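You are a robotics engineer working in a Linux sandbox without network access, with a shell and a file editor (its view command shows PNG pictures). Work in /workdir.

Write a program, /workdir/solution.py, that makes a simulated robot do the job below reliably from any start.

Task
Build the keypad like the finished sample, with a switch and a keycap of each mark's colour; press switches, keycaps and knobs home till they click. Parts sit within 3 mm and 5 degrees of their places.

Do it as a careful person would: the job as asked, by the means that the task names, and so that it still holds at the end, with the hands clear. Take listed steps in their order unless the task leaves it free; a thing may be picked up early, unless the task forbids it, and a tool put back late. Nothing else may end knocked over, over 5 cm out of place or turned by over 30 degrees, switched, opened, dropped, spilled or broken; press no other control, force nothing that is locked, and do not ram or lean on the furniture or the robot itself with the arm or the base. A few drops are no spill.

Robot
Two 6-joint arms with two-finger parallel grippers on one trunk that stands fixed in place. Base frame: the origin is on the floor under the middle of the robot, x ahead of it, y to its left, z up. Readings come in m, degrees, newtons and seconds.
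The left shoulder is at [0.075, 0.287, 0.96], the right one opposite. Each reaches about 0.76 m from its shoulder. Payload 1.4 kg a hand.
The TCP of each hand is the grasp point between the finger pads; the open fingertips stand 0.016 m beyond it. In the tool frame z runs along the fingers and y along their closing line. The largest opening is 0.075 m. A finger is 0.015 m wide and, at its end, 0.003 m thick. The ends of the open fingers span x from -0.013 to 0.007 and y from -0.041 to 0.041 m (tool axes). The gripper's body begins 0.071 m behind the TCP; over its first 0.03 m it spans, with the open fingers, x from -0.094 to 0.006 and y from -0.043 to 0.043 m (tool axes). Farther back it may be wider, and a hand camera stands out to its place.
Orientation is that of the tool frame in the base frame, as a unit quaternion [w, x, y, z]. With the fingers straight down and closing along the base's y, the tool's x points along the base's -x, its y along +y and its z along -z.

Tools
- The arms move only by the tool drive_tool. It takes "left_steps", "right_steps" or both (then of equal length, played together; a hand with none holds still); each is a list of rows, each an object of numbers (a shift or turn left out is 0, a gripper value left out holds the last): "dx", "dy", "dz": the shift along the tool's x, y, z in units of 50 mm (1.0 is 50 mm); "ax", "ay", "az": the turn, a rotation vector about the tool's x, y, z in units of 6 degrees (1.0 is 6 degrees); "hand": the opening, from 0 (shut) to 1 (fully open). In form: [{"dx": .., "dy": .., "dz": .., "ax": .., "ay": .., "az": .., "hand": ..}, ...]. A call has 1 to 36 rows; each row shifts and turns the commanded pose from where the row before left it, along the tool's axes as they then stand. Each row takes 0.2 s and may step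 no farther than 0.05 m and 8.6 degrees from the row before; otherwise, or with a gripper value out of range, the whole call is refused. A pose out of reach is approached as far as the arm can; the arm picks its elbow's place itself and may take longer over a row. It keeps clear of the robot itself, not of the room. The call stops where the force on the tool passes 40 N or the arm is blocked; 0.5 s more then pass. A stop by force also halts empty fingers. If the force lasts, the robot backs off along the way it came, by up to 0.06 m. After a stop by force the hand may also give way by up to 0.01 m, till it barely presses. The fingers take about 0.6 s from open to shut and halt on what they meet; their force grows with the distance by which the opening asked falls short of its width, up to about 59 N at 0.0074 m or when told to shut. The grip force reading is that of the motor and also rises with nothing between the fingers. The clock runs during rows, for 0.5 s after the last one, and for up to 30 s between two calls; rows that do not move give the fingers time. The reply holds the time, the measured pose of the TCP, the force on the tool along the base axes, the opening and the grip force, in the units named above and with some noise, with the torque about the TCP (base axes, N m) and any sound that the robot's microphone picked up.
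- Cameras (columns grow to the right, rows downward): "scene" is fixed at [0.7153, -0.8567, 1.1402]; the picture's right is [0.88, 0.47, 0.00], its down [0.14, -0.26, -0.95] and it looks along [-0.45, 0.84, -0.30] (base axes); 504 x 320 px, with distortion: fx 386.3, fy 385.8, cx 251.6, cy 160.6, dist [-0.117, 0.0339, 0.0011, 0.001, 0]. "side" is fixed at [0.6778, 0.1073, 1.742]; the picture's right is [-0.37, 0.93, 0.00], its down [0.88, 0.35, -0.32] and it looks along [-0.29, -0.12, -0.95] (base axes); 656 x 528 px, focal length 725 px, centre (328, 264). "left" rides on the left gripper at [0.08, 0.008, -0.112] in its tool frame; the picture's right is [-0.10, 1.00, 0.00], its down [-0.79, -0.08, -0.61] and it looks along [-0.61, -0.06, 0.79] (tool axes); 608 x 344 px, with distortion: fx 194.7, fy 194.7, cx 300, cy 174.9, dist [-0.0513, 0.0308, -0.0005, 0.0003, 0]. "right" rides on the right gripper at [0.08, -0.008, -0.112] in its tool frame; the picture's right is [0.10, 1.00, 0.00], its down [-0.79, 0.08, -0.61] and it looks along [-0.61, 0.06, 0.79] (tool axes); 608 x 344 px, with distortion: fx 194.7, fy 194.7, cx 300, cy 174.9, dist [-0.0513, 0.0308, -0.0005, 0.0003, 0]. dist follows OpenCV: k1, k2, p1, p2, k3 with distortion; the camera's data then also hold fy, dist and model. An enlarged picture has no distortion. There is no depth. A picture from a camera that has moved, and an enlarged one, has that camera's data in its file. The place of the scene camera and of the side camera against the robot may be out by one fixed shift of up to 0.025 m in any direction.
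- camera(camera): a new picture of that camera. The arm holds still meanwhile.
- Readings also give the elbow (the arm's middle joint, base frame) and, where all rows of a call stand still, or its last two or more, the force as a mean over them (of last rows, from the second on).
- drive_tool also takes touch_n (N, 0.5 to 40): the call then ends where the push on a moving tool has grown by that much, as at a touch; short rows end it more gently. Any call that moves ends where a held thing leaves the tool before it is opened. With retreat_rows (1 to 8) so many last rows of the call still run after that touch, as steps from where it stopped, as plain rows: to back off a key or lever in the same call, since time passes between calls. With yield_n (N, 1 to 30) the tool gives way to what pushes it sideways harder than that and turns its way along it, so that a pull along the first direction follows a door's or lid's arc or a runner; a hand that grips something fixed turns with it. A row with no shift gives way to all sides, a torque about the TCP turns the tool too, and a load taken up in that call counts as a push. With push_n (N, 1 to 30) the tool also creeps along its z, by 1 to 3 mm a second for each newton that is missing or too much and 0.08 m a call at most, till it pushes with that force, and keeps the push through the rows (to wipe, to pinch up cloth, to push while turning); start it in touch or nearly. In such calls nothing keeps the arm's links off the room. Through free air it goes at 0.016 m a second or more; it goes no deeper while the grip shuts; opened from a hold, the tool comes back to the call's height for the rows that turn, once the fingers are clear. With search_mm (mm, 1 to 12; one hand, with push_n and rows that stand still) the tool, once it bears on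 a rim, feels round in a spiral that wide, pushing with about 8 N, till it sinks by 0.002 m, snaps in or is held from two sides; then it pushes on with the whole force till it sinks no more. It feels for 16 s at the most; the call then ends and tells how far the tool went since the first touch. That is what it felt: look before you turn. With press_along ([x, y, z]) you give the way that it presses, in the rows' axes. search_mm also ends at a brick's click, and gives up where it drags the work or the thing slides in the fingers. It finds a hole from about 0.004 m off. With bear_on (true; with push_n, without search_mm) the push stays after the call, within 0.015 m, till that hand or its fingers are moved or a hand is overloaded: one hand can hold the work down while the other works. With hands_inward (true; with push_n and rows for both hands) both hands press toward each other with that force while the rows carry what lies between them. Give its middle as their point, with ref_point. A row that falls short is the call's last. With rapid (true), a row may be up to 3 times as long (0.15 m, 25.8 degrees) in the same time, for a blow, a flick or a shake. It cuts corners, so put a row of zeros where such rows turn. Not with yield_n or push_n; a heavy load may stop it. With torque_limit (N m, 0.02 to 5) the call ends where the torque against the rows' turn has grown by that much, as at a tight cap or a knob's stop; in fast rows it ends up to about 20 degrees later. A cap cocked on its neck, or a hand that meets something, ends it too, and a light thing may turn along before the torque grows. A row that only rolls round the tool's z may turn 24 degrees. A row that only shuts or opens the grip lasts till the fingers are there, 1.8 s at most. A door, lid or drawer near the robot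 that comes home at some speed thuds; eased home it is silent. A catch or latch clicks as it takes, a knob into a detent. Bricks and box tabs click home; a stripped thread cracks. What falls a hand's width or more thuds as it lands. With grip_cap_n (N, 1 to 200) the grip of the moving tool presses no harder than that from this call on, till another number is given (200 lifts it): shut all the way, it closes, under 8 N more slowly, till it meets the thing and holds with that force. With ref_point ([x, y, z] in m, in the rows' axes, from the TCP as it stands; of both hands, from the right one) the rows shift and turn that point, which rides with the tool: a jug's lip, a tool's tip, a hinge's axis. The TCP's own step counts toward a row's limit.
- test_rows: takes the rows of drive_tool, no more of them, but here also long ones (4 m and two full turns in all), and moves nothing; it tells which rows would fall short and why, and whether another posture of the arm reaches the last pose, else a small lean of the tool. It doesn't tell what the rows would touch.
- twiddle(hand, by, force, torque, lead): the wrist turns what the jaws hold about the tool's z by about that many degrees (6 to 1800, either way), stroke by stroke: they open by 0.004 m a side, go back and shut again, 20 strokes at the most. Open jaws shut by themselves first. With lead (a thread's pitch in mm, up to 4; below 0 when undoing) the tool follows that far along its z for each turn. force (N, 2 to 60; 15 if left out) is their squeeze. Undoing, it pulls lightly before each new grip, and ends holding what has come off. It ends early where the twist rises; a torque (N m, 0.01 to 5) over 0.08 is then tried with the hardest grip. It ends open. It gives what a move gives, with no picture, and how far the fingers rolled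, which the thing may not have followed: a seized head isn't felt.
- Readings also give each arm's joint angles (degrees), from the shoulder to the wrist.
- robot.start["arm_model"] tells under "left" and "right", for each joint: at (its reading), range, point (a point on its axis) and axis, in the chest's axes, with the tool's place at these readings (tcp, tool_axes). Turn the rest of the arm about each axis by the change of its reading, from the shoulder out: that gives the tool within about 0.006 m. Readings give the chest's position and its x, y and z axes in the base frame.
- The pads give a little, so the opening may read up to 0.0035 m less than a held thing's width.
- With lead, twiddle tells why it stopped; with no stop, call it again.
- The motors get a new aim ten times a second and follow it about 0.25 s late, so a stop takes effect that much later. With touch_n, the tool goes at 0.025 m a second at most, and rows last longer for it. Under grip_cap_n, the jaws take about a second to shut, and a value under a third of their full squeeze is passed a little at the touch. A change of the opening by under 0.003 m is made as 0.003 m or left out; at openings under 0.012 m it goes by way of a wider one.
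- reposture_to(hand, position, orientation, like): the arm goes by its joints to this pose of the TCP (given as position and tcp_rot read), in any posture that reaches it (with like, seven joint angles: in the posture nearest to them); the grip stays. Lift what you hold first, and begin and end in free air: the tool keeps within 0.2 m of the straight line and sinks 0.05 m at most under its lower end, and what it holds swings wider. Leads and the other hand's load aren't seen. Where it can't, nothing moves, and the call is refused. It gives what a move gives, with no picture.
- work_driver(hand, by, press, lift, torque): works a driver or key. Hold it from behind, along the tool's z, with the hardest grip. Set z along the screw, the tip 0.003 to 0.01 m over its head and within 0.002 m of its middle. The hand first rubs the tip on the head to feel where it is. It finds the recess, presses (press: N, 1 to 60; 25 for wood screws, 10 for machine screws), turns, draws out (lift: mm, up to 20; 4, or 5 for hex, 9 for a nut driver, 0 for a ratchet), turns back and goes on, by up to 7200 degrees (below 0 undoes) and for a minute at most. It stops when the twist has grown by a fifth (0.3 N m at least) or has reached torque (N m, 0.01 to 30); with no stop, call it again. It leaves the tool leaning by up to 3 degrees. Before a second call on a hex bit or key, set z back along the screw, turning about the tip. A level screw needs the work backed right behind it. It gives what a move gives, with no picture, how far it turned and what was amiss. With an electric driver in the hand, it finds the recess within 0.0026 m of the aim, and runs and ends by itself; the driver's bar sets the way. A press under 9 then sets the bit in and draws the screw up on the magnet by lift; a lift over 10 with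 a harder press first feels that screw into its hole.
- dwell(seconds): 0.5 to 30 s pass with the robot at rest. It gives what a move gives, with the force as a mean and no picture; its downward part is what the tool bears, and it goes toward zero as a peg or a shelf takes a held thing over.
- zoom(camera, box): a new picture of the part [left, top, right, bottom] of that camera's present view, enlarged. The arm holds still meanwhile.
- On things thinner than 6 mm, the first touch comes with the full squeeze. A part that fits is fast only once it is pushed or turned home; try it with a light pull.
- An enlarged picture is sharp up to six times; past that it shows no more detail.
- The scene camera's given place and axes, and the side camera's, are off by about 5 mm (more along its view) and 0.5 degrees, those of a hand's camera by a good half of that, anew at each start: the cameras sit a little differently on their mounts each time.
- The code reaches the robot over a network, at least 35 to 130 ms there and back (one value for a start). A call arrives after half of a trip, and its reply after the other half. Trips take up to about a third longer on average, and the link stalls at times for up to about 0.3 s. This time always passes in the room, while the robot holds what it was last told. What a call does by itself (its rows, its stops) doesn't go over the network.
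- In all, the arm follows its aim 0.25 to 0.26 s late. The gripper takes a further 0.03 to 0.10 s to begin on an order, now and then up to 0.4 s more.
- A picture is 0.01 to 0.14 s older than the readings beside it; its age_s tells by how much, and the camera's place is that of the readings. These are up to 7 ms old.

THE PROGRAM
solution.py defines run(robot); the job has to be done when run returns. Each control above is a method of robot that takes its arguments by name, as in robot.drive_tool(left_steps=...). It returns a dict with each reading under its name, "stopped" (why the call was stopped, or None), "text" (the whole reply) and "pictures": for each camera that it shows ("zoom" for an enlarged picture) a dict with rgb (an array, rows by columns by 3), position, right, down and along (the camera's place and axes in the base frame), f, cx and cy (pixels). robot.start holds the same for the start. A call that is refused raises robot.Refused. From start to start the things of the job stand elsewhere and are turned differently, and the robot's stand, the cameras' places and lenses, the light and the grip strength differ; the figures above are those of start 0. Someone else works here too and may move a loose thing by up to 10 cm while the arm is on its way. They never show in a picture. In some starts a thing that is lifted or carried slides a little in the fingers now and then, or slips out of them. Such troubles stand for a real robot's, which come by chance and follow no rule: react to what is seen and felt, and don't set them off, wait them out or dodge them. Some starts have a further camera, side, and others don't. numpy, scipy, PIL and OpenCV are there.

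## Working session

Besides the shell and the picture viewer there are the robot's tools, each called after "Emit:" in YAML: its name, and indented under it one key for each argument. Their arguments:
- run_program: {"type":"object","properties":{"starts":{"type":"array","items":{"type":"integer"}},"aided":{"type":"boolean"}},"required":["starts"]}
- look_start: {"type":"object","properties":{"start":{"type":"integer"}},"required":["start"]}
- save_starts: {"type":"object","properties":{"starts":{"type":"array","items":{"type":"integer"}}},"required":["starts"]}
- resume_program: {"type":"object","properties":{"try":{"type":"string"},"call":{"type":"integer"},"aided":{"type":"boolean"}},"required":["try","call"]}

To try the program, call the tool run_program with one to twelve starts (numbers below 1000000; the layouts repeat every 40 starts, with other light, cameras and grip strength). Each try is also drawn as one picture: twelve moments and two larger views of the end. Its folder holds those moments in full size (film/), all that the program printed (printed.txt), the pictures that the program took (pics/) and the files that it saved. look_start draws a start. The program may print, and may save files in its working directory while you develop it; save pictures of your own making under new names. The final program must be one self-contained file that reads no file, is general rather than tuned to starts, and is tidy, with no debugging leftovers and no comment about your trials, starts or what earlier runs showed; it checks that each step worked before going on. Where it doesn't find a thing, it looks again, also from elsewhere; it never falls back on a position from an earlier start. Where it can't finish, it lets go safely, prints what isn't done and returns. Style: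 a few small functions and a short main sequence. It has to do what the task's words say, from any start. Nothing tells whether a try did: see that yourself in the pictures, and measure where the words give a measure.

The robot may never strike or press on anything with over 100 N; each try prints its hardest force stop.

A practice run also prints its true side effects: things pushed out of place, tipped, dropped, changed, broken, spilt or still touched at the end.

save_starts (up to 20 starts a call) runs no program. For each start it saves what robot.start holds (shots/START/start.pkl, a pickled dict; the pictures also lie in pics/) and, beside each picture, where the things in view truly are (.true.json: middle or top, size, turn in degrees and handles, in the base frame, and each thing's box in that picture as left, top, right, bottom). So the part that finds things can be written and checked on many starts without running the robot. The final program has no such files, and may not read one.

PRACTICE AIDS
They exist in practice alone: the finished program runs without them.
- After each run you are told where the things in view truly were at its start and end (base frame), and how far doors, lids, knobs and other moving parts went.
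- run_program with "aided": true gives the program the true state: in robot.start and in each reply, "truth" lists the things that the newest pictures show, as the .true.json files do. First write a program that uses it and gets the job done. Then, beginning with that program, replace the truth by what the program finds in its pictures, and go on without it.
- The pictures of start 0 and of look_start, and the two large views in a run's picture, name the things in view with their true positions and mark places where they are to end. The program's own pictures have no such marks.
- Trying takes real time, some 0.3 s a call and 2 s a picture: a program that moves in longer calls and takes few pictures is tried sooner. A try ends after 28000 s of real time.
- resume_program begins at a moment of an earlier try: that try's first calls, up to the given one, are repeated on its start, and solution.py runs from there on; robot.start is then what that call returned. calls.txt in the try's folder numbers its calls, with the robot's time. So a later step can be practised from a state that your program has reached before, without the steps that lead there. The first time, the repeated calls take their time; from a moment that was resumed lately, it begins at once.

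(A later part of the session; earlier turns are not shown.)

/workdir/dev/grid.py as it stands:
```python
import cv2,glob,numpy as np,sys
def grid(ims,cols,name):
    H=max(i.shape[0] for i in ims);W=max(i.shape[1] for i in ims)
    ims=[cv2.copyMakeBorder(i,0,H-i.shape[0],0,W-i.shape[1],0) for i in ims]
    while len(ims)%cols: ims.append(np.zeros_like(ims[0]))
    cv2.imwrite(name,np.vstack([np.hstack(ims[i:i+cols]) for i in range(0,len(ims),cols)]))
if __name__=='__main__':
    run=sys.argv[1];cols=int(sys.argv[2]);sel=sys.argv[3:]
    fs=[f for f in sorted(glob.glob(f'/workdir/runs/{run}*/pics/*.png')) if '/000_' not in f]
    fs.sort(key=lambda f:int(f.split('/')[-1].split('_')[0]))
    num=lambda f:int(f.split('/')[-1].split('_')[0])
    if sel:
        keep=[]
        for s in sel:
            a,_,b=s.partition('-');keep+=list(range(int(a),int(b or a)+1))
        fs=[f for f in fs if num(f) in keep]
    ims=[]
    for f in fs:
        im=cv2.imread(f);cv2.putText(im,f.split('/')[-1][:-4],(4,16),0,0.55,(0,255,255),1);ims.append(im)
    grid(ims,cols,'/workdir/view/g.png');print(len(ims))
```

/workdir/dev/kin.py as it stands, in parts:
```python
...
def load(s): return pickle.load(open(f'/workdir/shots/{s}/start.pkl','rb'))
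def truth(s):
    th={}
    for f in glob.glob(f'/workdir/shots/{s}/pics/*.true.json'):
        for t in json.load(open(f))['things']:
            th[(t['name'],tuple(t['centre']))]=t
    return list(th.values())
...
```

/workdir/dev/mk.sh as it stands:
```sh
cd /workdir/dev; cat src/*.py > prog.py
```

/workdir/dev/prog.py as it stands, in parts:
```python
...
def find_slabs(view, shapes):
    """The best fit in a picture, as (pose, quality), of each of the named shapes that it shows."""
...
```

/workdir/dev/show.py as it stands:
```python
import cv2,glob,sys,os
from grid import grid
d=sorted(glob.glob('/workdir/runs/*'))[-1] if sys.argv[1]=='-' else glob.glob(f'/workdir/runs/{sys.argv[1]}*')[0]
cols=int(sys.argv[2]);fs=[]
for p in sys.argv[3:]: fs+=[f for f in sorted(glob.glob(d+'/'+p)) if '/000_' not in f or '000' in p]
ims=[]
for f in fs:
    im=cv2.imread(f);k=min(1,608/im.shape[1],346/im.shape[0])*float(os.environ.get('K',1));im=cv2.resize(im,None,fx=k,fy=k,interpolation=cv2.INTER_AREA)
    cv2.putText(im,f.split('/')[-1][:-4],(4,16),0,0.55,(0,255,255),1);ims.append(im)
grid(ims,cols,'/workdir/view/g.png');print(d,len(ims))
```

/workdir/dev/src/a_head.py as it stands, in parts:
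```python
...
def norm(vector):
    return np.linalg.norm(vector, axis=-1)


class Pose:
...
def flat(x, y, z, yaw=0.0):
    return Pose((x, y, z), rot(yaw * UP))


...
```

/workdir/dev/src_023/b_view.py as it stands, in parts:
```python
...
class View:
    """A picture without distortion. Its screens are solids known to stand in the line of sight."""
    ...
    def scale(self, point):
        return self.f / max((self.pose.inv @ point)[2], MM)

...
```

```bash
cd /workdir/runs; tail -12 024_start1/log.txt | cut -c1-200; cat 024_start1/printed.txt | tail -5; cut -c1-130 024_start31/log.txt | sed -n '26,200p' | grep -v "take v\|scan v"
```

```text
   orange keycap <[444.1 -81.5 748.4] [ 0.  -0.8 59.7]> 0.67
   yellow keycap <[472.8  31.6 751.2] [ 0.1 -0.5 29.2]> 0.63
   brass knob <[470.4  84.5 751. ] [-0.2 -0.1  0.1]> 0.62
   purple keycap <[ 517.  -117.1  748.1] [-0.1 -0.6 53.7]> 0.59
   blue switch <[485.4  -6.  747.5] [-0.1 -0.1 55. ]> 0.57
   brass knob <[358.3 -54.1 746.7] [ 0.1 -0.2 -0. ]> 0.59
left skew <[0. 0. 0.] [ 1.8 -1.1  0.1]> mount <[  78.5    8.2 -104.3] [-28.4 -31.6  91.8]>
right skew <[0. 0. 0.] [-1.1 -0.4  0.2]> mount <[  83.1   -7.7 -113.7] [-30.6 -27.9  81. ]>
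== green switch t=39.0 real 43
  plan left cost 4.2 tilt 28 pickhead 75 target <[-47.6   0.    9.4] [0. 0. 0.]>  part [353.6 245.7 755.5] 0.46
  scan v007 15
  plan left cost 3.9 tilt 28 pickhead 78 target <[-47.6   0.    9.4] [0. 0. 0.]>  part [350.3 335.8 752.8] 0.51
  plan right cost 9.7 tilt 44 pickhead 80 target <[-47.6   0.    9.4] [ 0.  0. 90.]>  part [383.8  97.5 748.4] 0.55
  plan right cost 9.7 tilt 44 pickhead 74 target <[-47.6   0.    9.4] [ 0.  0. 90.]>  part [383.2  88.3 754.4] 0.80
  gripped 14.4 lag [-0.3 -1.1 -3.1]
   see v010 W case q0.92 held q0.39/0.56 d[0. 0. 0.] rel <[ 2.2 -2.2 39. ] [-0.9 20.   0.3]> rim 5.0
   see v011  case q0.81 held q0.43/0.58 d[0. 0. 0.] rel <[ 0.4  1.2 21.6] [  0.1 -20.4   0.3]> rim 5.0
   see v012  case q0.89 held q0.60 d[ 0.1  0.  -0.1] rel <[-0.1 -0.6 10.4] [ 0.2  0.  -0.2]> rim 5.0
   see v013  case q0.88 held q0.56 d[ 0.1  0.  -0.1] rel <[-0.3  0.2  2.5] [-0.1  0.  -0.1]> rim 5.0
   press 9
   press 14
   see v014  case q0.92
  inspect v015 <[-0.2  0.1  1.2] [-0.1  0.  -0. ]> q0.75
  POKE
   see v016 W case q0.91
   see v017  case q0.89
   see v018  case q0.88
   press 9
   press 16
   press 22
   press 28
   see v019  case q0.88
  inspect v020 <[-0.4  0.2  1.3] [-0.2 -0.  -1.2]> q0.76
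  POKE
   see v021 W case q0.88
   see v022  case q0.88
   see v023  case q0.88
   press 9
   press 16
   press 22
   press 28
   see v024  case q0.89
  inspect v025 <[-0.4  0.2  1.3] [-0.2 -0.   1.3]> q0.79
  POKE
   see v026 W case q0.88
   see v027  case q0.88
   see v028  case q0.88
   press 9
   press 16
   press 22
   press 28
   see v029  case q0.89
  inspect v030 <[-0.1  0.3  1.3] [-0.  -0.   0.2]> q0.78
!! Not done: green switch (it did not click)
== red switch t=168.6 real 111
  plan right cost 10.5 tilt 44 pickhead 0 target <[-28.6   0.    9.4] [ 0.  0. 90.]>  part [382.7 -31.2 748.4] 0.59
  plan right cost 10.2 tilt 44 pickhead -2 target <[-28.6   0.    9.4] [ 0.  0. 90.]>  part [376.4 -38.1 752.5] 0.76
  gripped 14.4 lag [-1.2 -2.2 -1.7]
   see v035 W case q0.87 held q0.46/0.65 d[0. 0. 0.] rel <[ 5.1  7.7 29. ] [-0.1 18.5  1.1]> rim 5.0
   see v036  case q0.76 held q0.53 d[-0.1 -0.1 -0.1] rel <[-0.9  0.1 19.8] [-0.3  0.2  0.6]> rim 5.0
   see v037  case q0.68 held q0.50 d[-0.1 -0.1 -0.1] rel <[-0.5  0.4 14.1] [-0.1 -0.5  0. ]> rim 5.0
   see v038  case q0.63 held q0.53 d[-0.  -0.  -0.1] rel <[ 8.8  3.9 19.9] [ 1.  -2.5  0.3]> rim 5.0
   see v039  case q0.63 held q0.55 d[-0.  -0.  -0.1] rel <[ 7.5  4.3 20.7] [ 1.3 -2.8  0.3]> rim 5.0
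   see v040  case q0.70 held q0.54 d[-0.  -0.  -0.1] rel <[ 0.8  2.1 18.3] [ 0.7 -1.9  0.1]> rim 5.0
   see v041  case q0.66 held q0.56 d[-0.1 -0.1 -0.1] rel <[ 3.   2.1 18.8] [ 0.9 -2.1  0.2]> rim 5.0
   see v042  case q0.67 held q0.53 d[ 0.  -0.  -0.1] rel <[ 3.9  2.5 20.6] [ 1.1 -2.7  0. ]> rim 5.0
   see v043  case q0.72 held q0.53 d[-0.  -0.1 -0.1] rel <[-0.9 -0.1 17.8] [ 0.8 -1.9 -0. ]> rim 5.0
   press 3.5
   see v044  case q0.72 held q0.52 d[-0.  -0.  -0.1] rel <[-0.2  1.5 17.6] [ 1.  -1.9  0.5]> rim 5.0
   see v045  case q0.72 held q0.55 d[-0.  -0.1 -0.1] rel <[ 3.1  0.4 18.2] [ 1.1 -2.4  0.1]> rim 5.0
   see v046  case q0.74 held q0.50 d[-0.  -0.1 -0.1] rel <[-2.3  0.5 15.5] [ 0.8 -1.8  0.1]> rim 5.0
   see v047  case q0.70 held q0.56 d[-0.1 -0.1 -0.1] rel <[ 2.2  1.  15.7] [ 1.  -2.2  0.1]> rim 5.0
   see v048  case q0.59 held q0.47/0.63 d[0. 0. 0.] rel <[ 1.3 -0.4 12.6] [  0.9 -20.4   1. ]> rim 5.0
   press 3.5
   see v049  case q0.60 held q0.60 d[-0.  0. -0.] rel <[ 1.7 -0.1 12.5] [  0.6 -20.4   1.1]> rim 5.0
   see v050  case q0.78 held q0.64 d[-0. -0.  0.] rel <[-7.1 -1.7  5.3] [ 0.5 -1.4 -1.1]> rim 5.0
   see v051  case q0.79 held q0.56 d[-0.1 -0.   0. ] rel <[-0.1 -0.1  1.4] [ 0.2 -0.4 -0.1]> rim 5.0
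   press 9
   press 14
   see v052  case q0.82
  inspect v053 <[-0.3 -0.2  1.1] [-0.1  0.1  0.5]> q0.81
  POKE
   see v054 W case q0.87
   see v055  case q0.82
   see v056  case q0.80
   press 9
   press 16
   press 22
   press 28
   see v057  case q0.84
  inspect v058 <[-0.3  0.1  1. ] [0.2 0.1 0.1]> q0.79
  POKE
   see v059 W case q0.88
   see v060  case q0.82
   see v061  case q0.81
   press 9
   press 16
   press 22
   press 28
   see v062  case q0.84
  inspect v063 <[-0.3 -0.1  1. ] [0.2 0.1 0.1]> q0.77
  POKE
   see v064 W case q0.88
   see v065  case q0.82
   see v066  case q0.82
   press 9
   press 16
   press 22
   press 28
   see v067  case q0.84
  inspect v068 <[-0.2  0.2  1.1] [0.1 0.2 0.6]> q0.76
!! Not done: red switch (it did not click)
== blue switch t=344.7 real 222
  plan left cost 0.3 tilt 0 pickhead 28 target <[420. 120. 750.] [  0.   0. -90.]> STOP-OVER part [503.  313.8 749. ] 0.41
  plan left cost 0.0 tilt 0 pickhead 28 target <[420. 120. 750.] [  0.   0. -90.]> STOP-OVER part [493.1 286.1 753.2] 0.80
  gripped 14.4 lag [-0.9 -0.1 -4.8]
  plan right cost 8.8 tilt 40 pickhead 0 target <[-9.5  0.   9.4] [ 0.  0. 90.]>  part [422.1 118.2 750. ] 1.00
  plan right cost 8.5 tilt 40 pickhead -1 target <[-9.5  0.   9.4] [ 0.  0. 90.]>  part [418.4 113.9 753.9] 0.77
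  gripped 14.4 lag [ 0.1 -1.7 -1.8]
   see v075 W case q0.82 held q0.14/0.65 d[0. 0. 0.] rel <[-3.4 -1.  39.7] [-0.3 22.1 -0.6]> rim 5.0
   see v076  case q0.64 held q0.54 d[-0.  -0.1 -0.1] rel <[-1.   0.2 16.1] [-0.5 -0.2  0.4]> rim 5.0
   see v077  case q0.55 held q0.48/0.43 d[-0.2 -0.1 -0.2] rel <[-1.3  0.6  8.1] [-0.2  1.9  0.1]> rim 5.0
   see v078  case q0.57 held q0.49/0.54 d[-0.1 -0.1 -0.1] rel <[ 8.2  3.  16.5] [ 0.9 -2.7 -0.3]> rim 5.0
   see v079  case q0.52 held q0.43/0.55 d[0. 0. 0.] rel <[0.  0.5 9.3] [  0.3 -21.5   0.1]> rim 5.0
   press 3.5
   see v080  case q0.50 held q0.52 d[-0.  0. -0.] rel <[0.2 1.6 8.3] [  0.5 -21.    0.4]> rim 5.0
   see v081  case q0.74 held q0.60 d[-0.  0. -0.] rel <[ 0.1 -2.2  5.4] [ 0.7 -2.2 -0.6]> rim 5.0
   see v082  case q0.75 held q0.58 d[-0. -0. -0.] rel <[0.4 0.7 3.8] [ 0.1 -0.6  0.2]> rim 5.0
   press 3.5
   see v083  case q0.75 held q0.57 d[-0.1 -0.  -0. ] rel <[0.4 0.6 3.8] [ 0.1 -0.6  0.5]> rim 5.0
   see v084  case q0.74 held q0.56 d[-0.  0. -0.] rel <[ 0.4 -0.8  3.9] [ 0.1 -0.7 -0.1]> rim 5.0
   press 3.5
   see v085  case q0.74 held q0.54 d[ 0.1  0.  -0. ] rel <[ 0.6 -0.8  3.9] [ 0.2 -0.6  0.1]> rim 5.0
   see v086  case q0.76 held q0.60 d[-0. -0. -0.] rel <[-1.2 -1.1  4.3] [ 0.2 -0.7  0. ]> rim 5.0
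   press 3.5
   see v087  case q0.74 held q0.56 d[-0. -0. -0.] rel <[ 0.3 -0.9  3.9] [ 0.3 -0.8  0.1]> rim 5.0
   see v088  case q0.75 held q0.58 d[-0.  0. -0.] rel <[ 0.5 -0.2  3.8] [-0.  -0.7 -0.1]> rim 5.0
   press 3.5
   see v089  case q0.75 held q0.58 d[ 0.  0. -0.] rel <[ 0.5 -0.2  3.8] [ 0.1 -0.5  0.1]> rim 5.0
   see v090  case q0.74 held q0.55 d[-0.  0. -0.] rel <[-0.8 -0.3  3.8] [ 0.3 -0.7  0. ]> rim 5.0
   press 3.5
   see v091  case q0.75 held q0.59 d[ 0.  0. -0.] rel <[ 0.6 -0.2  3.8] [ 0.4 -1.1  0.1]> rim 5.0
   see v092  case q0.75 held q0.58 d[-0.  0. -0.] rel <[ 0.5 -0.   3.8] [ 0.2 -0.4 -0.3]> rim 5.0
   press 3.5
   see v093  case q0.74 held q0.57 d[ 0.  0. -0.] rel <[ 0.5 -0.1  3.8] [ 0.1 -0.1  0.2]> rim 5.0
   see v094  case q0.75 held q0.58 d[-0.  0. -0.] rel <[ 0.5 -0.1  3.8] [ 0.1 -0.3 -0.1]> rim 5.0
   press 3.5
   see v095  case q0.75 held q0.56 d[ 0.  0. -0.] rel <[ 0.5 -0.1  3.8] [ 0.4 -0.8  0.2]> rim 5.0
   see v096  case q0.75 held q0.63 d[ 0.  0. -0.] rel <[-2.6 -0.   5.1] [ 0.2 -0.6 -0. ]> rim 5.0
   see v097  case q0.75 held q0.61 d[-0. -0. -0.] rel <[ 3.2 -0.8  5.3] [ 0.  -0.6 -0.1]> rim 5.0
!! blue switch: it does not go in
== blue switch t=499.1 real 322
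  plan right cost 8.5 tilt 40 pickhead 5 target <[-9.5  0.   9.4] [ 0.  0. 90.]>  part [ 521.9 -260.   750. ] 1.00
  plan right cost 8.5 tilt 40 pickhead 5 target <[-9.5  0.   9.4] [ 0.  0. 90.]>  part [ 522.7 -260.3  752.4] 0.77
  gripped 14.4 lag [-0.4  0.8 -0.6]
   see v101 W case q0.82 held q0.52 d[-0.1 -0.  -0.1] rel <[-0.9 -3.9 42.6] [ 0.3 -0.4  0.4]> rim 5.0
   see v102  case q0.77 held q0.67 d[-0.3 -0.1 -0. ] rel <[-1.4  4.2 21.7] [-0.1 -0.3  0.3]> rim 5.0
   see v103  case q0.79 held q0.67 d[-0.2 -0.1 -0.1] rel <[ 0.1 -1.4 10.2] [ 0.   0.1 -0.4]> rim 5.0
   see v104  case q0.76 held q0.63 d[-0.2 -0.  -0.1] rel <[ 0.6 -0.6  3.6] [ 0.  -0.2  0.2]> rim 5.0
   press 9
   press 14
   see v105  case q0.77
  inspect v106 <[-0.4 -0.2  1.1] [-0.1  0.1  1. ]> q0.83
  POKE
   see v107 W case q0.83
   see v108  case q0.74
   see v109  case q0.72
   press 9
   press 16
   press 22
   press 28
```

```bash
cd /workdir/dev; cat maps.py | head -40; sed -n 1,40p kin.py | grep -n "def " ; python3 - <<'EOF'
import numpy as np,kin,prog as P
rows=[]
for s in range(40):
    t=kin.truth(s)
    if s==0: print(type(t), t if not isinstance(t,(list,dict)) else (list(t.items())[:2] if isinstance(t,dict) else t[:2]))
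    break
EOF
```

```text
import sys,cv2,numpy as np
from kin import load,truth
def ortho(p,res=0.002,x0=0.2,x1=0.76,y0=-0.45,y1=0.6,z=0.755):
    X,Y=np.meshgrid(np.arange(x1,x0,-res),np.arange(y1,y0,-res),indexing='ij')
    V=(np.stack([X,Y,X*0+z],-1)-p['position'])@np.array([p['right'],p['down'],p['along']]).T
    u=V[...,:2]/V[...,2:]*p['f']+[p['cx']-.5,p['cy']-.5]
    return cv2.remap(p['rgb'][:,:,::-1].copy(),u[...,0].astype('f4'),u[...,1].astype('f4'),cv2.INTER_LINEAR)
ims=[]
for s in range(int(sys.argv[1]),int(sys.argv[2])):
    im=ortho(load(s)['pictures']['side']);im=(255*(im/255.)**0.7).astype('u1')
    px=lambda x,y:(int((0.6-y)/0.002),int((0.76-x)/0.002))
    for y in(.3,-.3): cv2.circle(im,px(0.06,y),int(0.49/0.002),(0,255,255),1)
    cv2.putText(im,str(s),(5,20),0,0.7,(0,255,0),2);ims.append(im)
while len(ims)%3: ims.append(ims[0]*0)
cv2.imwrite('/workdir/view/g.png',np.vstack([np.hstack(ims[i:i+3]) for i in range(0,len(ims),3)]))
3:def load(s): return pickle.load(open(f'/workdir/shots/{s}/start.pkl','rb'))
4:def truth(s):
10:def rot(v):
18:    def __init__(s,st,side):
24:    def fk(s,q,jac=False):
<class 'list'> [{'name': 'keypad case', 'centre': [0.563, -0.04, 0.768], 'size': [0.186, 0.048, 0.035], 'yaw': -90.0, 'tilt': 0, 'foot_top_z': [0.75, 0.785], 'box': [250, 208, 302, 229]}, {'name': 'keypad bezel', 'centre': [0.455, -0.03, 0.754], 'size': [0.186, 0.048, 0.008], 'yaw': -90.0, 'tilt': 0, 'foot_top_z': [0.75, 0.758], 'box': [218, 173, 301, 197]}]
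```

```bash
cd /workdir/runs; cut -c1-130 024_start6/log.txt | grep -v "take v\|scan v" | grep -v "see v\|inspect\|gripped" | tr '\n' ';' | sed 's/  */ /g; s/==/\n==/g; s/target <[^>]*>//g; s/part \[[^]]*\]//g; s/pickhead//g' | tail -n +2 | cut -c1-700
```

```text
== green switch t=39.5 real 44; plan left cost 1.8 tilt 32  -17  STOP-OVER  0.47; plan left cost 1.5 tilt 32  -15  STOP-OVER  0.82; plan right cost 3.9 tilt 24  0   1.00; plan right cost 3.6 tilt 24  -3   0.72; press 9; press 14; POKE; press 9; heard snap; press 16;
== red switch t=139.1 real 94; plan left cost 0.3 tilt 0  85  STOP-OVER  0.57; plan left cost 0.0 tilt 0  -4  STOP-OVER  0.60; plan left cost 0.0 tilt 0  85  STOP-OVER  0.63; plan left cost 0.0 tilt 0  -4  STOP-OVER  0.61; plan right cost 3.7 tilt 24  0   1.00; plan right cost 3.4 tilt 24  -2   0.71; press 9; press 14; POKE; press 9; heard snap; press 16;
== blue switch t=260.1 real 154; plan right cost 3.4 tilt 24  46   0.47; plan right cost 3.4 tilt 24  44   0.77; press 9; press 14; POKE; press 9; heard snap; press 16;
== yellow switch t=336.2 real 198; plan right cost 3.4 tilt 24  14   0.67; plan right cost 3.4 tilt 24  14   0.74; press 3.5; press 9; press 14; POKE; press 9; heard snap; press 16;
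== purple switch t=405.3 real 240; plan left cost 0.3 tilt 0  9  STOP-OVER  0.58; plan left cost 0.0 tilt 0  9  STOP-OVER  0.64; plan right cost 3.1 tilt 20  0   1.00; plan right cost 2.8 tilt 20  -2   0.68; press 3.5; press 9; press 14; POKE; press 9; heard snap; press 16;
== orange switch t=509.3 real 297; plan left cost 0.9 tilt 20  -19  STOP-OVER  0.53; plan left cost 0.7 tilt 20  -18  STOP-OVER  0.67; plan right cost 2.8 tilt 20  0   1.00; plan right cost 2.5 tilt 20  -2   0.63; press 3.5; press 9; press 14; POKE; press 9; heard snap; press 16;
== green keycap t=613.3 real 355; plan right cost 4.0 tilt 28  18   0.83; plan right cost 4.0 tilt 28  18   0.78; heard snap; press 9;
== red keycap t=653.6 real 380; plan right cost 6.4 tilt 28  63   0.70; plan right cost 6.4 tilt 28  62   0.83; heard snap; press 9; heard pop; heard snap;
== blue keycap t=691.5 real 404; plan right cost 5.4 tilt 24  -1   0.60; plan right cost 5.4 tilt 24  -3   0.78; heard snap; press 9;
== yellow keycap t=734.7 real 430; plan right cost 5.4 tilt 24  16   0.79; plan right cost 5.4 tilt 24  14   0.87; press 3.5; heard snap; press 9; heard pop;
== purple keycap t=782.6 real 458; plan right cost 5.4 tilt 24  21   0.80; plan right cost 5.4 tilt 24  22   0.78; heard snap; press 9;
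== orange keycap t=819.6 real 483; plan right cost 4.5 tilt 20  10   0.79; plan right cost 4.5 tilt 20  10   0.76; heard snap; press 9;
== white bezel t=858.6 real 509; plan left cost 0.3 tilt 0  83  STOP-OVER  0.63; plan left cost 0.0 tilt 0  84  STOP-OVER  0.99; plan left cost 0.0 tilt 0  -90  STOP-OVER  1.00; plan left cost 0.0 tilt 0  -89  STOP-OVER  0.82; plan right cost 21.5 tilt 44  90   1.00; plan right cost 12.8 tilt -20  88   0.97; plan right cost 12.7 tilt -16  90   0.79;!! white bezel: it does not go in;
== white bezel t=974.6 real 576; plan right cost 23.0 tilt 44  41   1.00; plan right cost 23.3 tilt 44  90   0.36; STOP stopped in row 9 (right hand): the arm was blocked (arm near the robot's body); the commanded pose is now the measured one; plan right cost 18.9 tilt 44  90   0.35;!! white bezel: it is not to be seen;
== white bezel t=1173.3 real 777; plan right cost 20.8 tilt 44  90   0.35;!! white bezel: it is not to be seen;
== white bezel t=1364.9 real 985;!! white bezel: it is not to be seen;
== white bezel t=1456.0 real 1101; plan right cost 22.0 tilt 44  90   0.35;!! white bezel: it is not to be seen;
== white bezel t=1640.7 real 1314;!! white bezel: it is not to be seen;
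== white bezel t=1733.5 real 1435; plan right cost 20.8 tilt 44  90   0.36; plan right cost 20.8 tilt 44  91   0.35;!! white bezel: it is not to be seen;
== white bezel t=1906.6 real 1603; plan right cost 23.0 tilt 40  91   0.35;!! white bezel: it is not to be seen;
== white bezel t=2064.3 real 1764;!! white bezel: it is not to be seen;
== white bezel t=2165.3 real 1881;!! white bezel: it is not to be seen;!! Not done: white bezel (it is not to be seen);!! Not done: brass knob (the part beneath it is missing);!! Not done: brass knob (the part beneath it is missing);
```

```bash
cd /workdir/dev; python3 maps.py 0 12; python3 - <<'EOF'
import numpy as np,kin,prog as P
for s in range(40):
    t={x['name']:x for x in kin.truth(s)}
    c=t['keypad case'];b=t.get('keypad bezel');p=P.flat(*c['centre'],c['yaw']*P.DEG)
    rs=[max(P.norm((p@(x,0,0)-B)[:2]) for x in(-.076,.076)) for B in P.BASES.values()]
    print(s,c['centre'][:2],c['yaw'],np.round(rs,2),'bezel',b and (b['centre'][:2],b['yaw']),end=' | ' if s%2==0 else '\n')
EOF
```

```text
0 [0.563, -0.04] -90.0 [0.65 0.6 ] bezel ([0.455, -0.03], -90.0) | 1 [0.562, 0.032] -78.0 [0.62 0.63] bezel ([0.405, 0.07], -90.0)
2 [0.551, 0.13] 153.0 [0.59 0.68] bezel ([0.402, 0.077], -86.0) | 3 [0.502, -0.021] -89.0 [0.6  0.57] bezel ([0.416, -0.033], -99.0)
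4 [0.551, -0.08] 105.0 [0.68 0.56] bezel ([0.405, -0.03], -90.0) | 5 [0.54, -0.128] -93.0 [0.69 0.54] bezel ([0.4, -0.094], -132.0)
6 [0.574, -0.115] -85.0 [0.72 0.57] bezel ([0.378, 0.127], 83.0) | 7 [0.564, 0.029] -89.0 [0.61 0.65] bezel ([0.493, 0.021], -93.0)
8 [0.526, -0.019] -94.0 [0.61 0.59] bezel ([0.355, 0.12], -90.0) | 9 [0.508, 0.051] -105.0 [0.54 0.63] bezel ([0.362, 0.089], -87.0)
10 [0.431, 0.046] 94.0 [0.5  0.56] bezel ([0.305, 0.02], -90.0) | 11 [0.575, 0.075] -92.0 [0.59 0.69] bezel ([0.469, 0.103], -91.0)
12 [0.52, 0.07] -90.0 [0.55 0.64] bezel ([0.405, 0.07], -90.0) | 13 [0.52, -0.03] -90.0 [0.61 0.58] bezel ([0.42, -0.052], -110.0)
14 [0.592, -0.068] -170.0 [0.7  0.65] bezel ([0.513, -0.146], 0.0) | 15 [0.57, -0.08] -90.0 [0.68 0.59] bezel ([0.508, -0.056], -91.0)
16 [0.47, 0.02] -90.0 [0.54 0.57] bezel ([0.341, 0.047], -88.0) | 17 [0.509, 0.145] -94.0 [0.5  0.69] bezel ([0.405, 0.12], -90.0)
18 [0.534, -0.113] -100.0 [0.67 0.55] bezel ([0.405, 0.02], -90.0) | 19 [0.52, 0.12] -90.0 [0.53 0.68] bezel ([0.387, 0.187], -95.0)
20 [0.573, 0.05] -88.0 [0.61 0.66] bezel ([0.455, 0.02], -90.0) | 21 [0.47, -0.03] -90.0 [0.58 0.54] bezel ([0.355, -0.03], -90.0)
22 [0.535, -0.008] 126.0 [0.64 0.57] bezel ([0.406, -0.046], -91.0) | 23 [0.534, 0.088] 90.0 [0.55 0.66] bezel ([0.455, 0.07], -90.0)
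24 [0.518, 0.057] -89.0 [0.56 0.63] bezel ([0.405, 0.07], -90.0) | 25 [0.571, 0.062] 81.0 [0.59 0.68] bezel ([0.405, 0.07], -90.0)
26 [0.47, -0.03] -90.0 [0.58 0.54] bezel ([0.368, -0.017], -78.0) | 27 [0.494, 0.188] -167.0 [0.52 0.72] bezel ([0.355, 0.12], -90.0)
28 [0.522, -0.058] -86.0 [0.64 0.56] bezel ([0.355, 0.02], -90.0) | 29 [0.499, 0.076] -92.0 [0.53 0.63] bezel ([0.405, 0.07], -90.0)
30 [0.371, 0.091] -90.0 [0.42 0.56] bezel ([0.304, 0.111], -92.0) | 31 [0.616, -0.015] -77.0 [0.69 0.65] bezel ([0.455, -0.03], -90.0)
32 [0.42, 0.02] -90.0 [0.51 0.54] bezel ([0.289, 0.004], -91.0) | 33 [0.542, 0.035] -85.0 [0.6  0.63] bezel ([0.455, 0.07], -90.0)
34 [0.486, 0.072] -89.0 [0.52 0.62] bezel ([0.371, 0.101], -101.0) | 35 [0.509, -0.173] -101.0 [0.7  0.51] bezel ([0.355, -0.03], -90.0)
36 [0.468, 0.051] 84.0 [0.52 0.6 ] bezel ([0.313, 0.051], -90.0) | 37 [0.52, -0.03] -90.0 [0.61 0.58] bezel ([0.405, -0.03], -90.0)
38 [0.465, -0.094] -85.0 [0.62 0.49] bezel ([0.331, -0.108], -101.0) | 39 [0.561, 0.081] -89.0 [0.58 0.68] bezel ([0.472, 0.05], -77.0)
```

View /workdir/view/g.png

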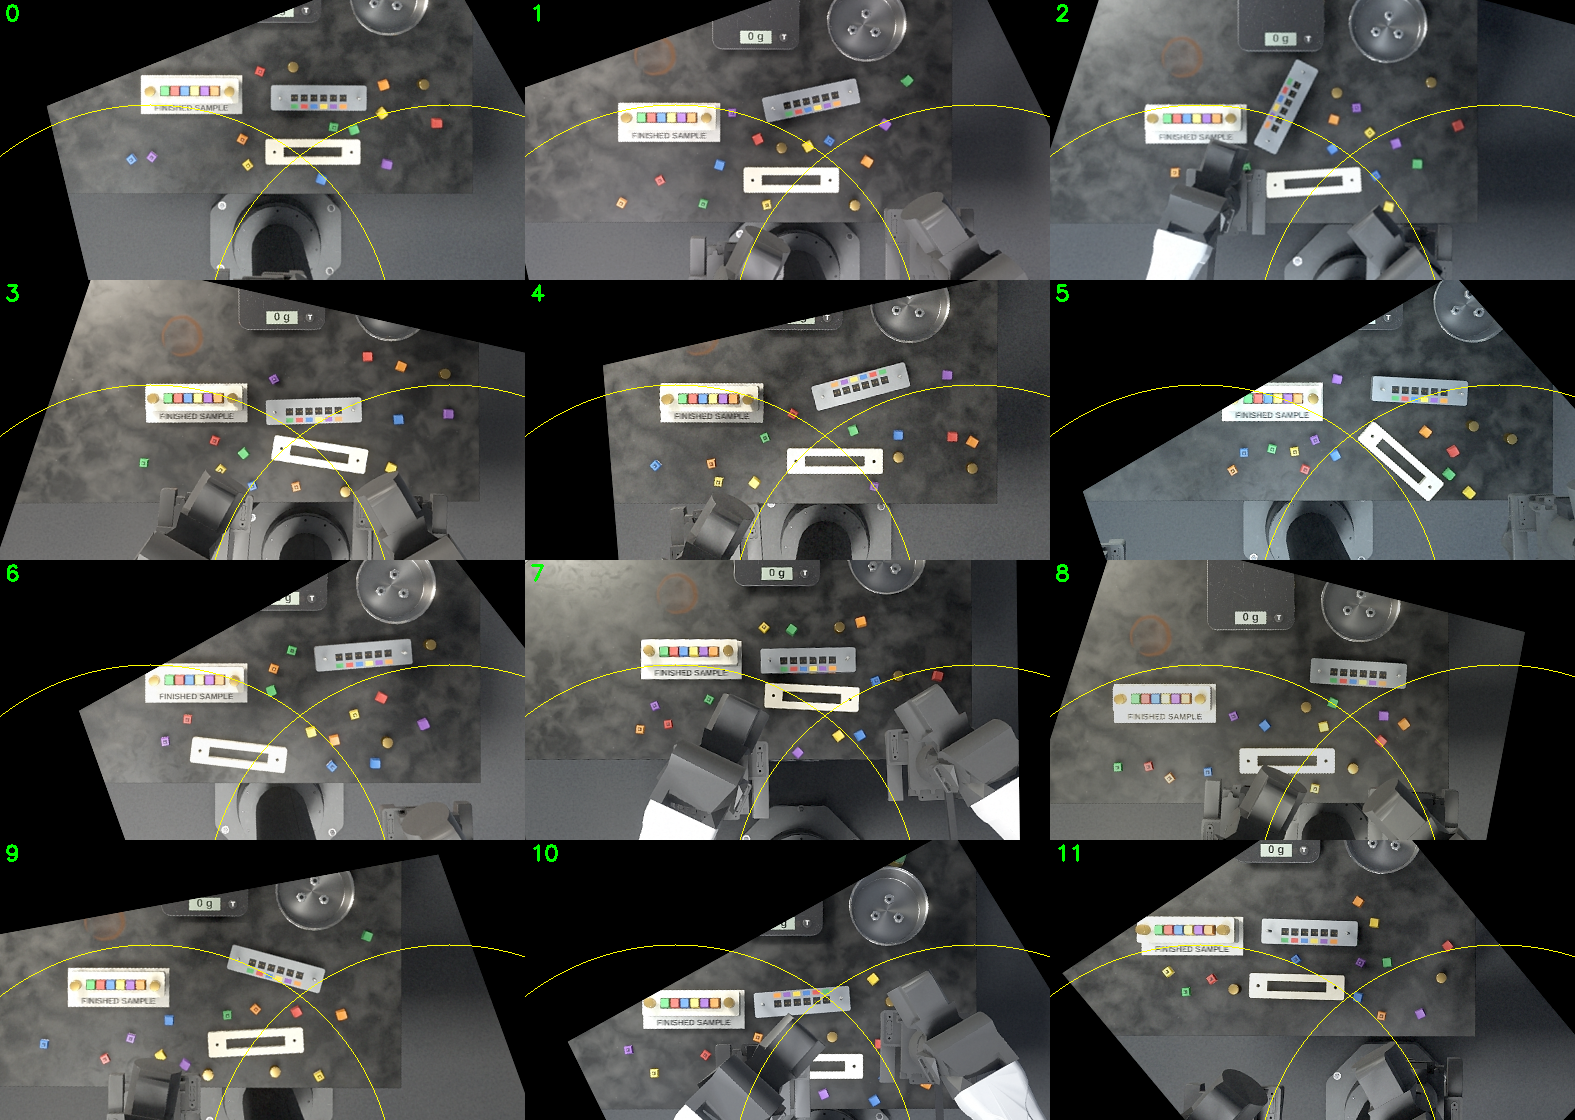

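```bash
cd /workdir/dev; sed -n 4,9p kin.py; python3 - <<'EOF'
import numpy as np,kin,prog as P,pickle
print([x['name'] for x in kin.truth(0)])
d=pickle.load(open('slabs.pkl','rb'));print(type(d),len(d));print(str(d)[:600])
print([s for s in range(40) if 'side' not in kin.load(s)['pictures']])
print(kin.load(0)['pictures']['side'].keys())
EOF
cut -c1-150 ../runs/024_start14/log.txt | grep -v "take v\|scan v" | sed -n '20,62p'; cat ../runs/024_start1/printed.txt | tail; tail -5 ../runs/024_start1/calls.txt | cut -c1-200
```

```text
def truth(s):
    th={}
    for f in glob.glob(f'/workdir/shots/{s}/pics/*.true.json'):
        for t in json.load(open(f))['things']:
            th[(t['name'],tuple(t['centre']))]=t
    return list(th.values())
['keypad case', 'keypad bezel', 'green key switch', 'green keycap', 'red key switch', 'red keycap', 'blue key switch', 'blue keycap', 'yellow key switch', 'yellow keycap', 'purple key switch', 'purple keycap', 'orange key switch', 'orange keycap', 'brass knob', 'brass knob']
<class 'dict'> 36
{(11, 0): {}, (11, 1): {'bezel': (array([0.47560852, 0.09563826, 0.75888941]), array([[-1.71807549e-02, -9.97358992e-01, -7.05681488e-02],
       [ 9.99852337e-01, -1.71129325e-02, -1.56559130e-03],
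       [ 3.53828598e-04, -7.05846265e-02,  9.97505732e-01]]), np.float64(0.9805933833122253)), 'case': (array([0.58311657, 0.07289187, 0.76666963]), array([[ 0.01323239,  0.9975099 , -0.06927416],
       [-0.99990947,  0.01336972,  0.00151916],
       [ 0.00244155,  0.06924778,  0.9975965 ]]), np.float64(0.6820390975504363)), 'sample': (array([0.57607522, 0.30459264, 0.77018385]), array([[-0.002262
[]
dict_keys(['position', 'right', 'down', 'along', 'f', 'cx', 'cy', 'age_s', 'rgb'])
== green switch t=39.2 real 41
  plan right cost 9.7 tilt 44 pickhead 81 target <[-47.6   0.    9.4] [  0.   0. 180.]>  part [407.6  80.8 754. ] 0.61
  plan right cost 9.7 tilt 44 pickhead 79 target <[-47.6   0.    9.4] [  0.   0. 180.]>  part [407.3  77.8 753.2] 0.81
  gripped 14.3 lag [-0.7 -1.2 -3.4]
   see v010 W case q0.55 held q0.60 d[-0.1  0.  -0.3] rel <[ 2.4 13.2 38.8] [-0.3  3.1  2.2]> rim 5.0
   see v011  case q0.41 held q0.67 d[-0.1  0.  -0.3] rel <[-3.6 -1.9 18.3] [ 2.4 -0.8  0.1]> rim 5.0
   see v012  case q0.42 held q0.59 d[-0.  -0.  -0.3] rel <[ 0.5  1.1 10.8] [-1.4 -0.2  0.1]> rim 5.0
   see v013  case q0.48 held q0.56 d[-0.1 -0.  -0.3] rel <[3.  0.3 6.3] [-0.2 -1.2 -0.2]> rim 5.0
   see v014  case q0.52 held q0.59 d[-0.1 -0.  -0.3] rel <[ 1.8 -0.4  6.6] [ 0.4 -1.1  0.1]> rim 5.0
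   see v015  case q0.50 held q0.61 d[-0.1 -0.  -0.3] rel <[0.9 0.7 6.4] [ 0.2 -0.5  0.1]> rim 5.0
   press 3.5
   see v016  case q0.51 held q0.60 d[-0.1 -0.  -0.2] rel <[3.1 1.  6.5] [ 0.3 -1.2  0.3]> rim 5.0
   see v017  case q0.52 held q0.59 d[-0.1 -0.  -0.3] rel <[2.7 1.6 6.6] [ 0.  -0.9 -0.3]> rim 5.0
   see v018  case q0.51 held q0.61 d[-0.1  0.  -0.2] rel <[ 1.2 -0.3  6.5] [ 0.3 -1.2 -0.1]> rim 5.0
   press 3.5
   see v019  case q0.51 held q0.60 d[-0.1  0.  -0.3] rel <[ 3.1 -0.1  6.5] [ 0.5 -1.1  0.6]> rim 5.0
   see v020  case q0.51 held q0.55 d[-0.1 -0.  -0.2] rel <[-0.1 -0.8  6.5] [-0.  -1.1 -0.4]> rim 5.0
   press 3.5
   see v021  case q0.51 held q0.55 d[-0.1 -0.  -0.3] rel <[ 0.6 -0.8  6.5] [ 0.1 -1.2 -0.2]> rim 5.0
   see v022  case q0.52 held q0.59 d[-0.1  0.  -0.3] rel <[2.4 0.6 6.5] [ 0.1 -1.1 -0.1]> rim 5.0
   see v023  case q0.51 held q0.53 d[-0.1 -0.  -0.3] rel <[-5.2  0.3  4.3] [-0.3  0.1 -0.1]> rim 5.0
   press 3.5
   see v024  case q0.53 held q0.46/0.38 d[-0.2 -0.  -0.2] rel <[-5.2  0.2  2.2] [ 0.2 -0.4  0.3]> rim 5.0
   see v025  case q0.51 held q0.56 d[-0.1 -0.  -0.2] rel <[ 4.8 -0.5  6.8] [-0.1 -1.2  0.1]> rim 5.0
   see v026  case q0.52 held q0.59 d[-0.  -0.  -0.3] rel <[ 0.7 -0.1  6.6] [ 0.4 -0.8 -0.1]> rim 5.0
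   press 3.5
   see v027  case q0.50 held q0.59 d[-0.   0.  -0.3] rel <[3.6 0.  6.7] [ 0.2 -1.   0.2]> rim 5.0
   see v028  case q0.50 held q0.53 d[-0.1 -0.  -0.3] rel <[-5.4  0.2  4.6] [-0.3  0.7 -0. ]> rim 5.0
   press 3.5
   see v029  case q0.51 held q0.49/0.37 d[-0.2 -0.  -0.2] rel <[-5.7  0.3  2.5] [ 0.1 -0.6  0.2]> rim 5.0
   see v030  case q0.51 held q0.55 d[-0.2 -0.  -0.2] rel <[ 3.5 -0.7  6.7] [ 0.2 -0.5 -0.2]> rim 5.0
!! green switch: it does not go in
== green switch t=151.7 real 112
  plan right cost 8.0 tilt 40 pickhead 6 target <[-47.6   0.    9.4] [  0.   0. 180.]>  part [ 556.5 -250.4  750. ] 1.00
  plan right cost 8.0 tilt 40 pickhead 6 target <[-47.6   0.    9.4] [  0.   0. 180.]>  part [ 552.8 -251.9  750.1] 0.81
  gripped 14.3 lag [-2.3  0.1 -3.9]
   see v034 W case q0.67 held q0.57 d[ 0.2 -0.   0.4] rel <[-1.6 -4.4 42.1] [ 0.4 -1.2  0.2]> rim 5.0
   see v035  case q0.65 held q0.35/0.65 d[0. 0. 0.] rel <[-1.4  1.9 18.9] [ 0.5 -0.2  0.1]> rim 5.0
   see v036  case q0.66 held q0.65 d[ 0.2  0.  -0. ] rel <[0.6 0.9 9.6] [-0.1  0.1 -0.1]> rim 5.0
   see v037  case q0.65 held q0.60 d[ 0.1  0.  -0. ] rel <[2.2 1.7 5.2] [-0.  -0.7 -0. ]> rim 5.0
   see v038  case q0.67 held q0.62 d[ 0.1 -0.  -0. ] rel <[ 2.7 -0.4  5.2] [ 0.1 -0.9 -0.1]> rim 5.0
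   see v039  case q0.66 held q0.61 d[ 0.1  0.  -0. ] rel <[0.  0.6 5.2] [ 0.1 -0.9 -0.1]> rim 5.0
   press 3.5
21 45.3 s drive_tool
22 51.3 s drive_tool
23 51.4 s zoom
24 53.4 s drive_tool
25 53.5 s zoom
```

```bash
cd /workdir/dev; python3 show.py 024_start14 3 'v01[0125]*' 'v03[48]*' ; head -30 ../runs/024_start14/log.txt | grep "^case\|skew"
```

```text
/workdir/runs/024_start14 6
case <[596.1 -59.8 746.2] [  -0.9    0.8 -167.9]> {'case': np.float64(0.8028189539909363), 'sample': np.float64(0.8784187436103821)} sample <[576.  167.1 752.6] [ 0.  0. 91.]> ['green', 'red', 'blue', 'yellow', 'purple', 'orange']
left skew <[0. 0. 0.] [-1.7 -1.3  0.5]> mount <[  82.     8.3 -111.2] [-28.4 -31.5  91.8]>
right skew <[0. 0. 0.] [ 0.8 -0.2 -0.3]> mount <[  83.    -5.9 -115.4] [-30.5 -27.8  81.1]>
```

View /workdir/view/g.png

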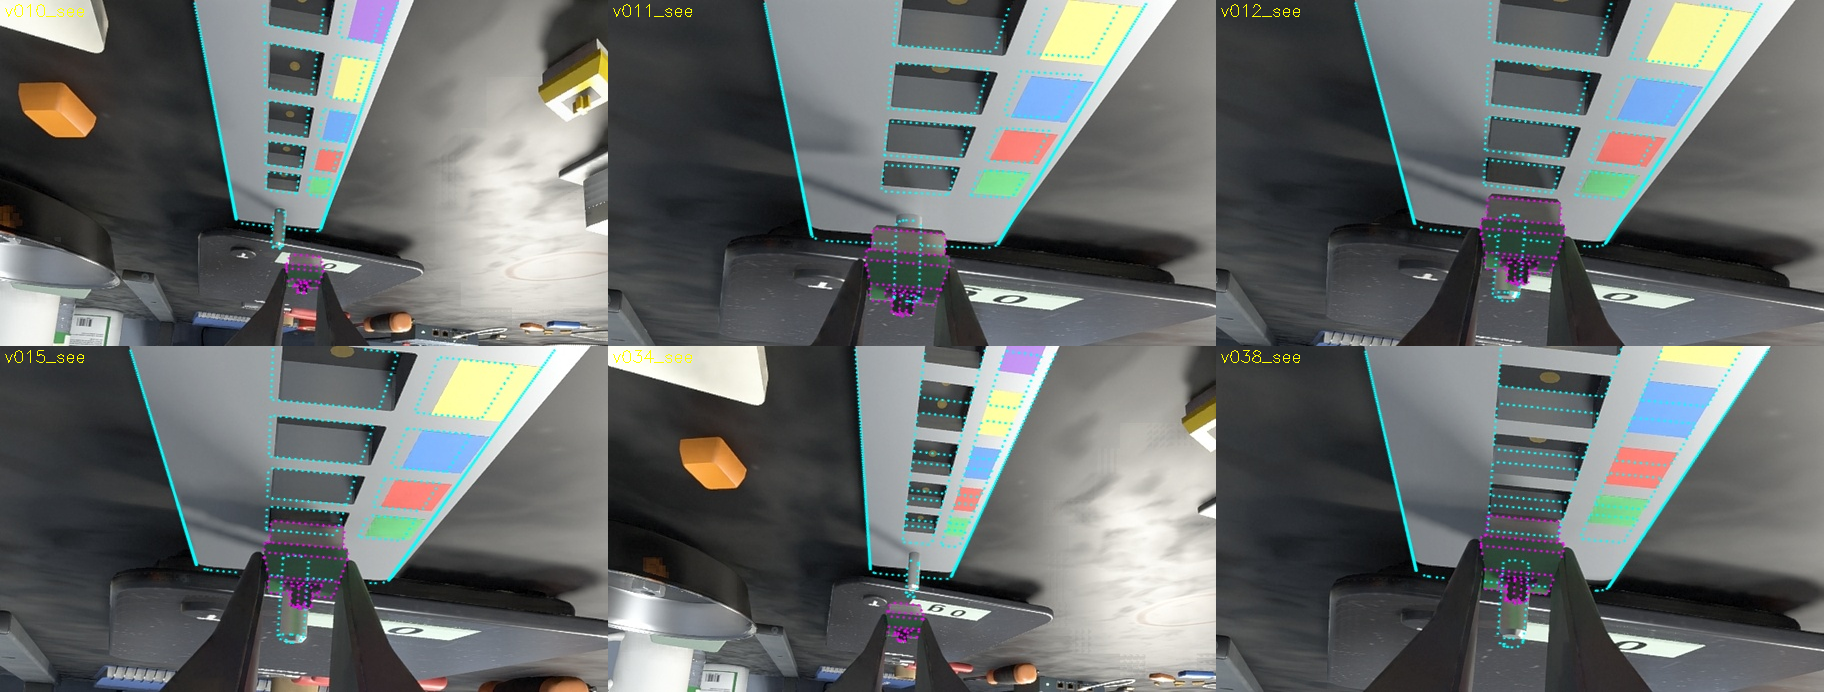

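```bash
cd /workdir/dev; sed -i 's|return self.f / max((self.pose.inv @ point)\[2\], MM)|return self.f / max((self.pose.inv @ point)[2], 0.07)|' src/b_view.py; sh mk.sh; cat > lay.py <<'EOF'
import numpy as np,kin,prog as P,pickle,os
from scipy.spatial.transform import Rotation
def view(p): return P.View(p,P.Pose(p['position'],Rotation.from_matrix(np.array([p['right'],p['down'],p['along']]).T).as_matrix()))
if not os.path.exists('samples.pkl'):
    S={}
    for s in range(40):
        v=view(kin.load(s)['pictures']['side']);f=P.find_slabs(v,{'sample':P.SAMPLE})
        S[s]=(f['sample'][0].p,f['sample'][0].yaw,f['sample'][1]) if f else None
    pickle.dump(S,open('samples.pkl','wb'))
S=pickle.load(open('samples.pkl','rb'))
if __name__=='__main__':
    for s in range(40): print(s,S[s] and (S[s][0].round(3),round(S[s][1]/P.DEG),round(S[s][2],2)),end=' | ')
EOF
python3 lay.py | sed 's/array//g; s/np.float64//g'
```

```text
0 (([ 0.566, -0.034,  0.753]), 90, (0.71)) | 1 (([0.56 , 0.032, 0.762]), 102, (0.72)) | 2 (([0.523, 0.312, 0.753]), -90, (0.77)) | 3 (([ 0.5  , -0.026,  0.761]), 92, (0.74)) | 4 (([ 0.549, -0.069,  0.768]), 105, (0.78)) | 5 (([ 0.541, -0.13 ,  0.759]), 87, (0.69)) | 6 (([0.526, 0.206, 0.778]), -90, (0.78)) | 7 (([0.574, 0.269, 0.759]), 90, (0.91)) | 8 (([ 0.533, -0.013,  0.76 ]), -94, (0.72)) | 9 (([0.475, 0.363, 0.767]), 90, (0.87)) | 10 (([0.433, 0.26 , 0.77 ]), -90, (0.84)) | 11 (([0.579, 0.309, 0.771]), -90, (0.74)) | 12 (([0.529, 0.068, 0.761]), 90, (0.74)) | 13 (([ 0.507, -0.034,  0.752]), 90, (0.72)) | 14 (([ 0.584, -0.076,  0.753]), -170, (0.81)) | 15 (([0.584, 0.165, 0.765]), -90, (0.8)) | 16 (([0.468, 0.021, 0.758]), 90, (0.72)) | 17 (([0.53 , 0.361, 0.776]), 90, (0.76)) | 18 (([ 0.537, -0.114,  0.746]), -100, (0.74)) | 19 (([0.522, 0.361, 0.771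]), -90, (0.79)) | 20 (([0.58 , 0.254, 0.762]), 90, (0.84)) | 21 (([ 0.468, -0.047,  0.739]), 90, (0.73)) | 22 (([0.531, 0.202, 0.777]), -90, (0.78)) | 23 (([0.534, 0.086, 0.755]), 91, (0.79)) | 24 (([0.52 , 0.061, 0.765]), 90, (0.74)) | 25 (([0.521, 0.309, 0.769]), -90, (0.82)) | 26 None | 27 (([0.5  , 0.192, 0.752]), -167, (0.79)) | 28 (([0.47 , 0.26 , 0.769]), -90, (0.75)) | 29 (([0.535, 0.315, 0.761]), -90, (0.84)) | 30 None | 31 (([0.573, 0.212, 0.772]), -90, (0.84)) | 32 None | 33 (([0.552, 0.038, 0.759]), 95, (0.73)) | 34 (([0.483, 0.315, 0.763]), -91, (0.82)) | 35 (([0.477, 0.213, 0.767]), -90, (0.83)) | 36 None | 37 (([0.521, 0.205, 0.775]), -90, (0.82)) | 38 (([0.477, 0.168, 0.775]), 90, (0.67)) | 39 (([0.581, 0.313, 0.769]), -90, (0.82)) | 
```

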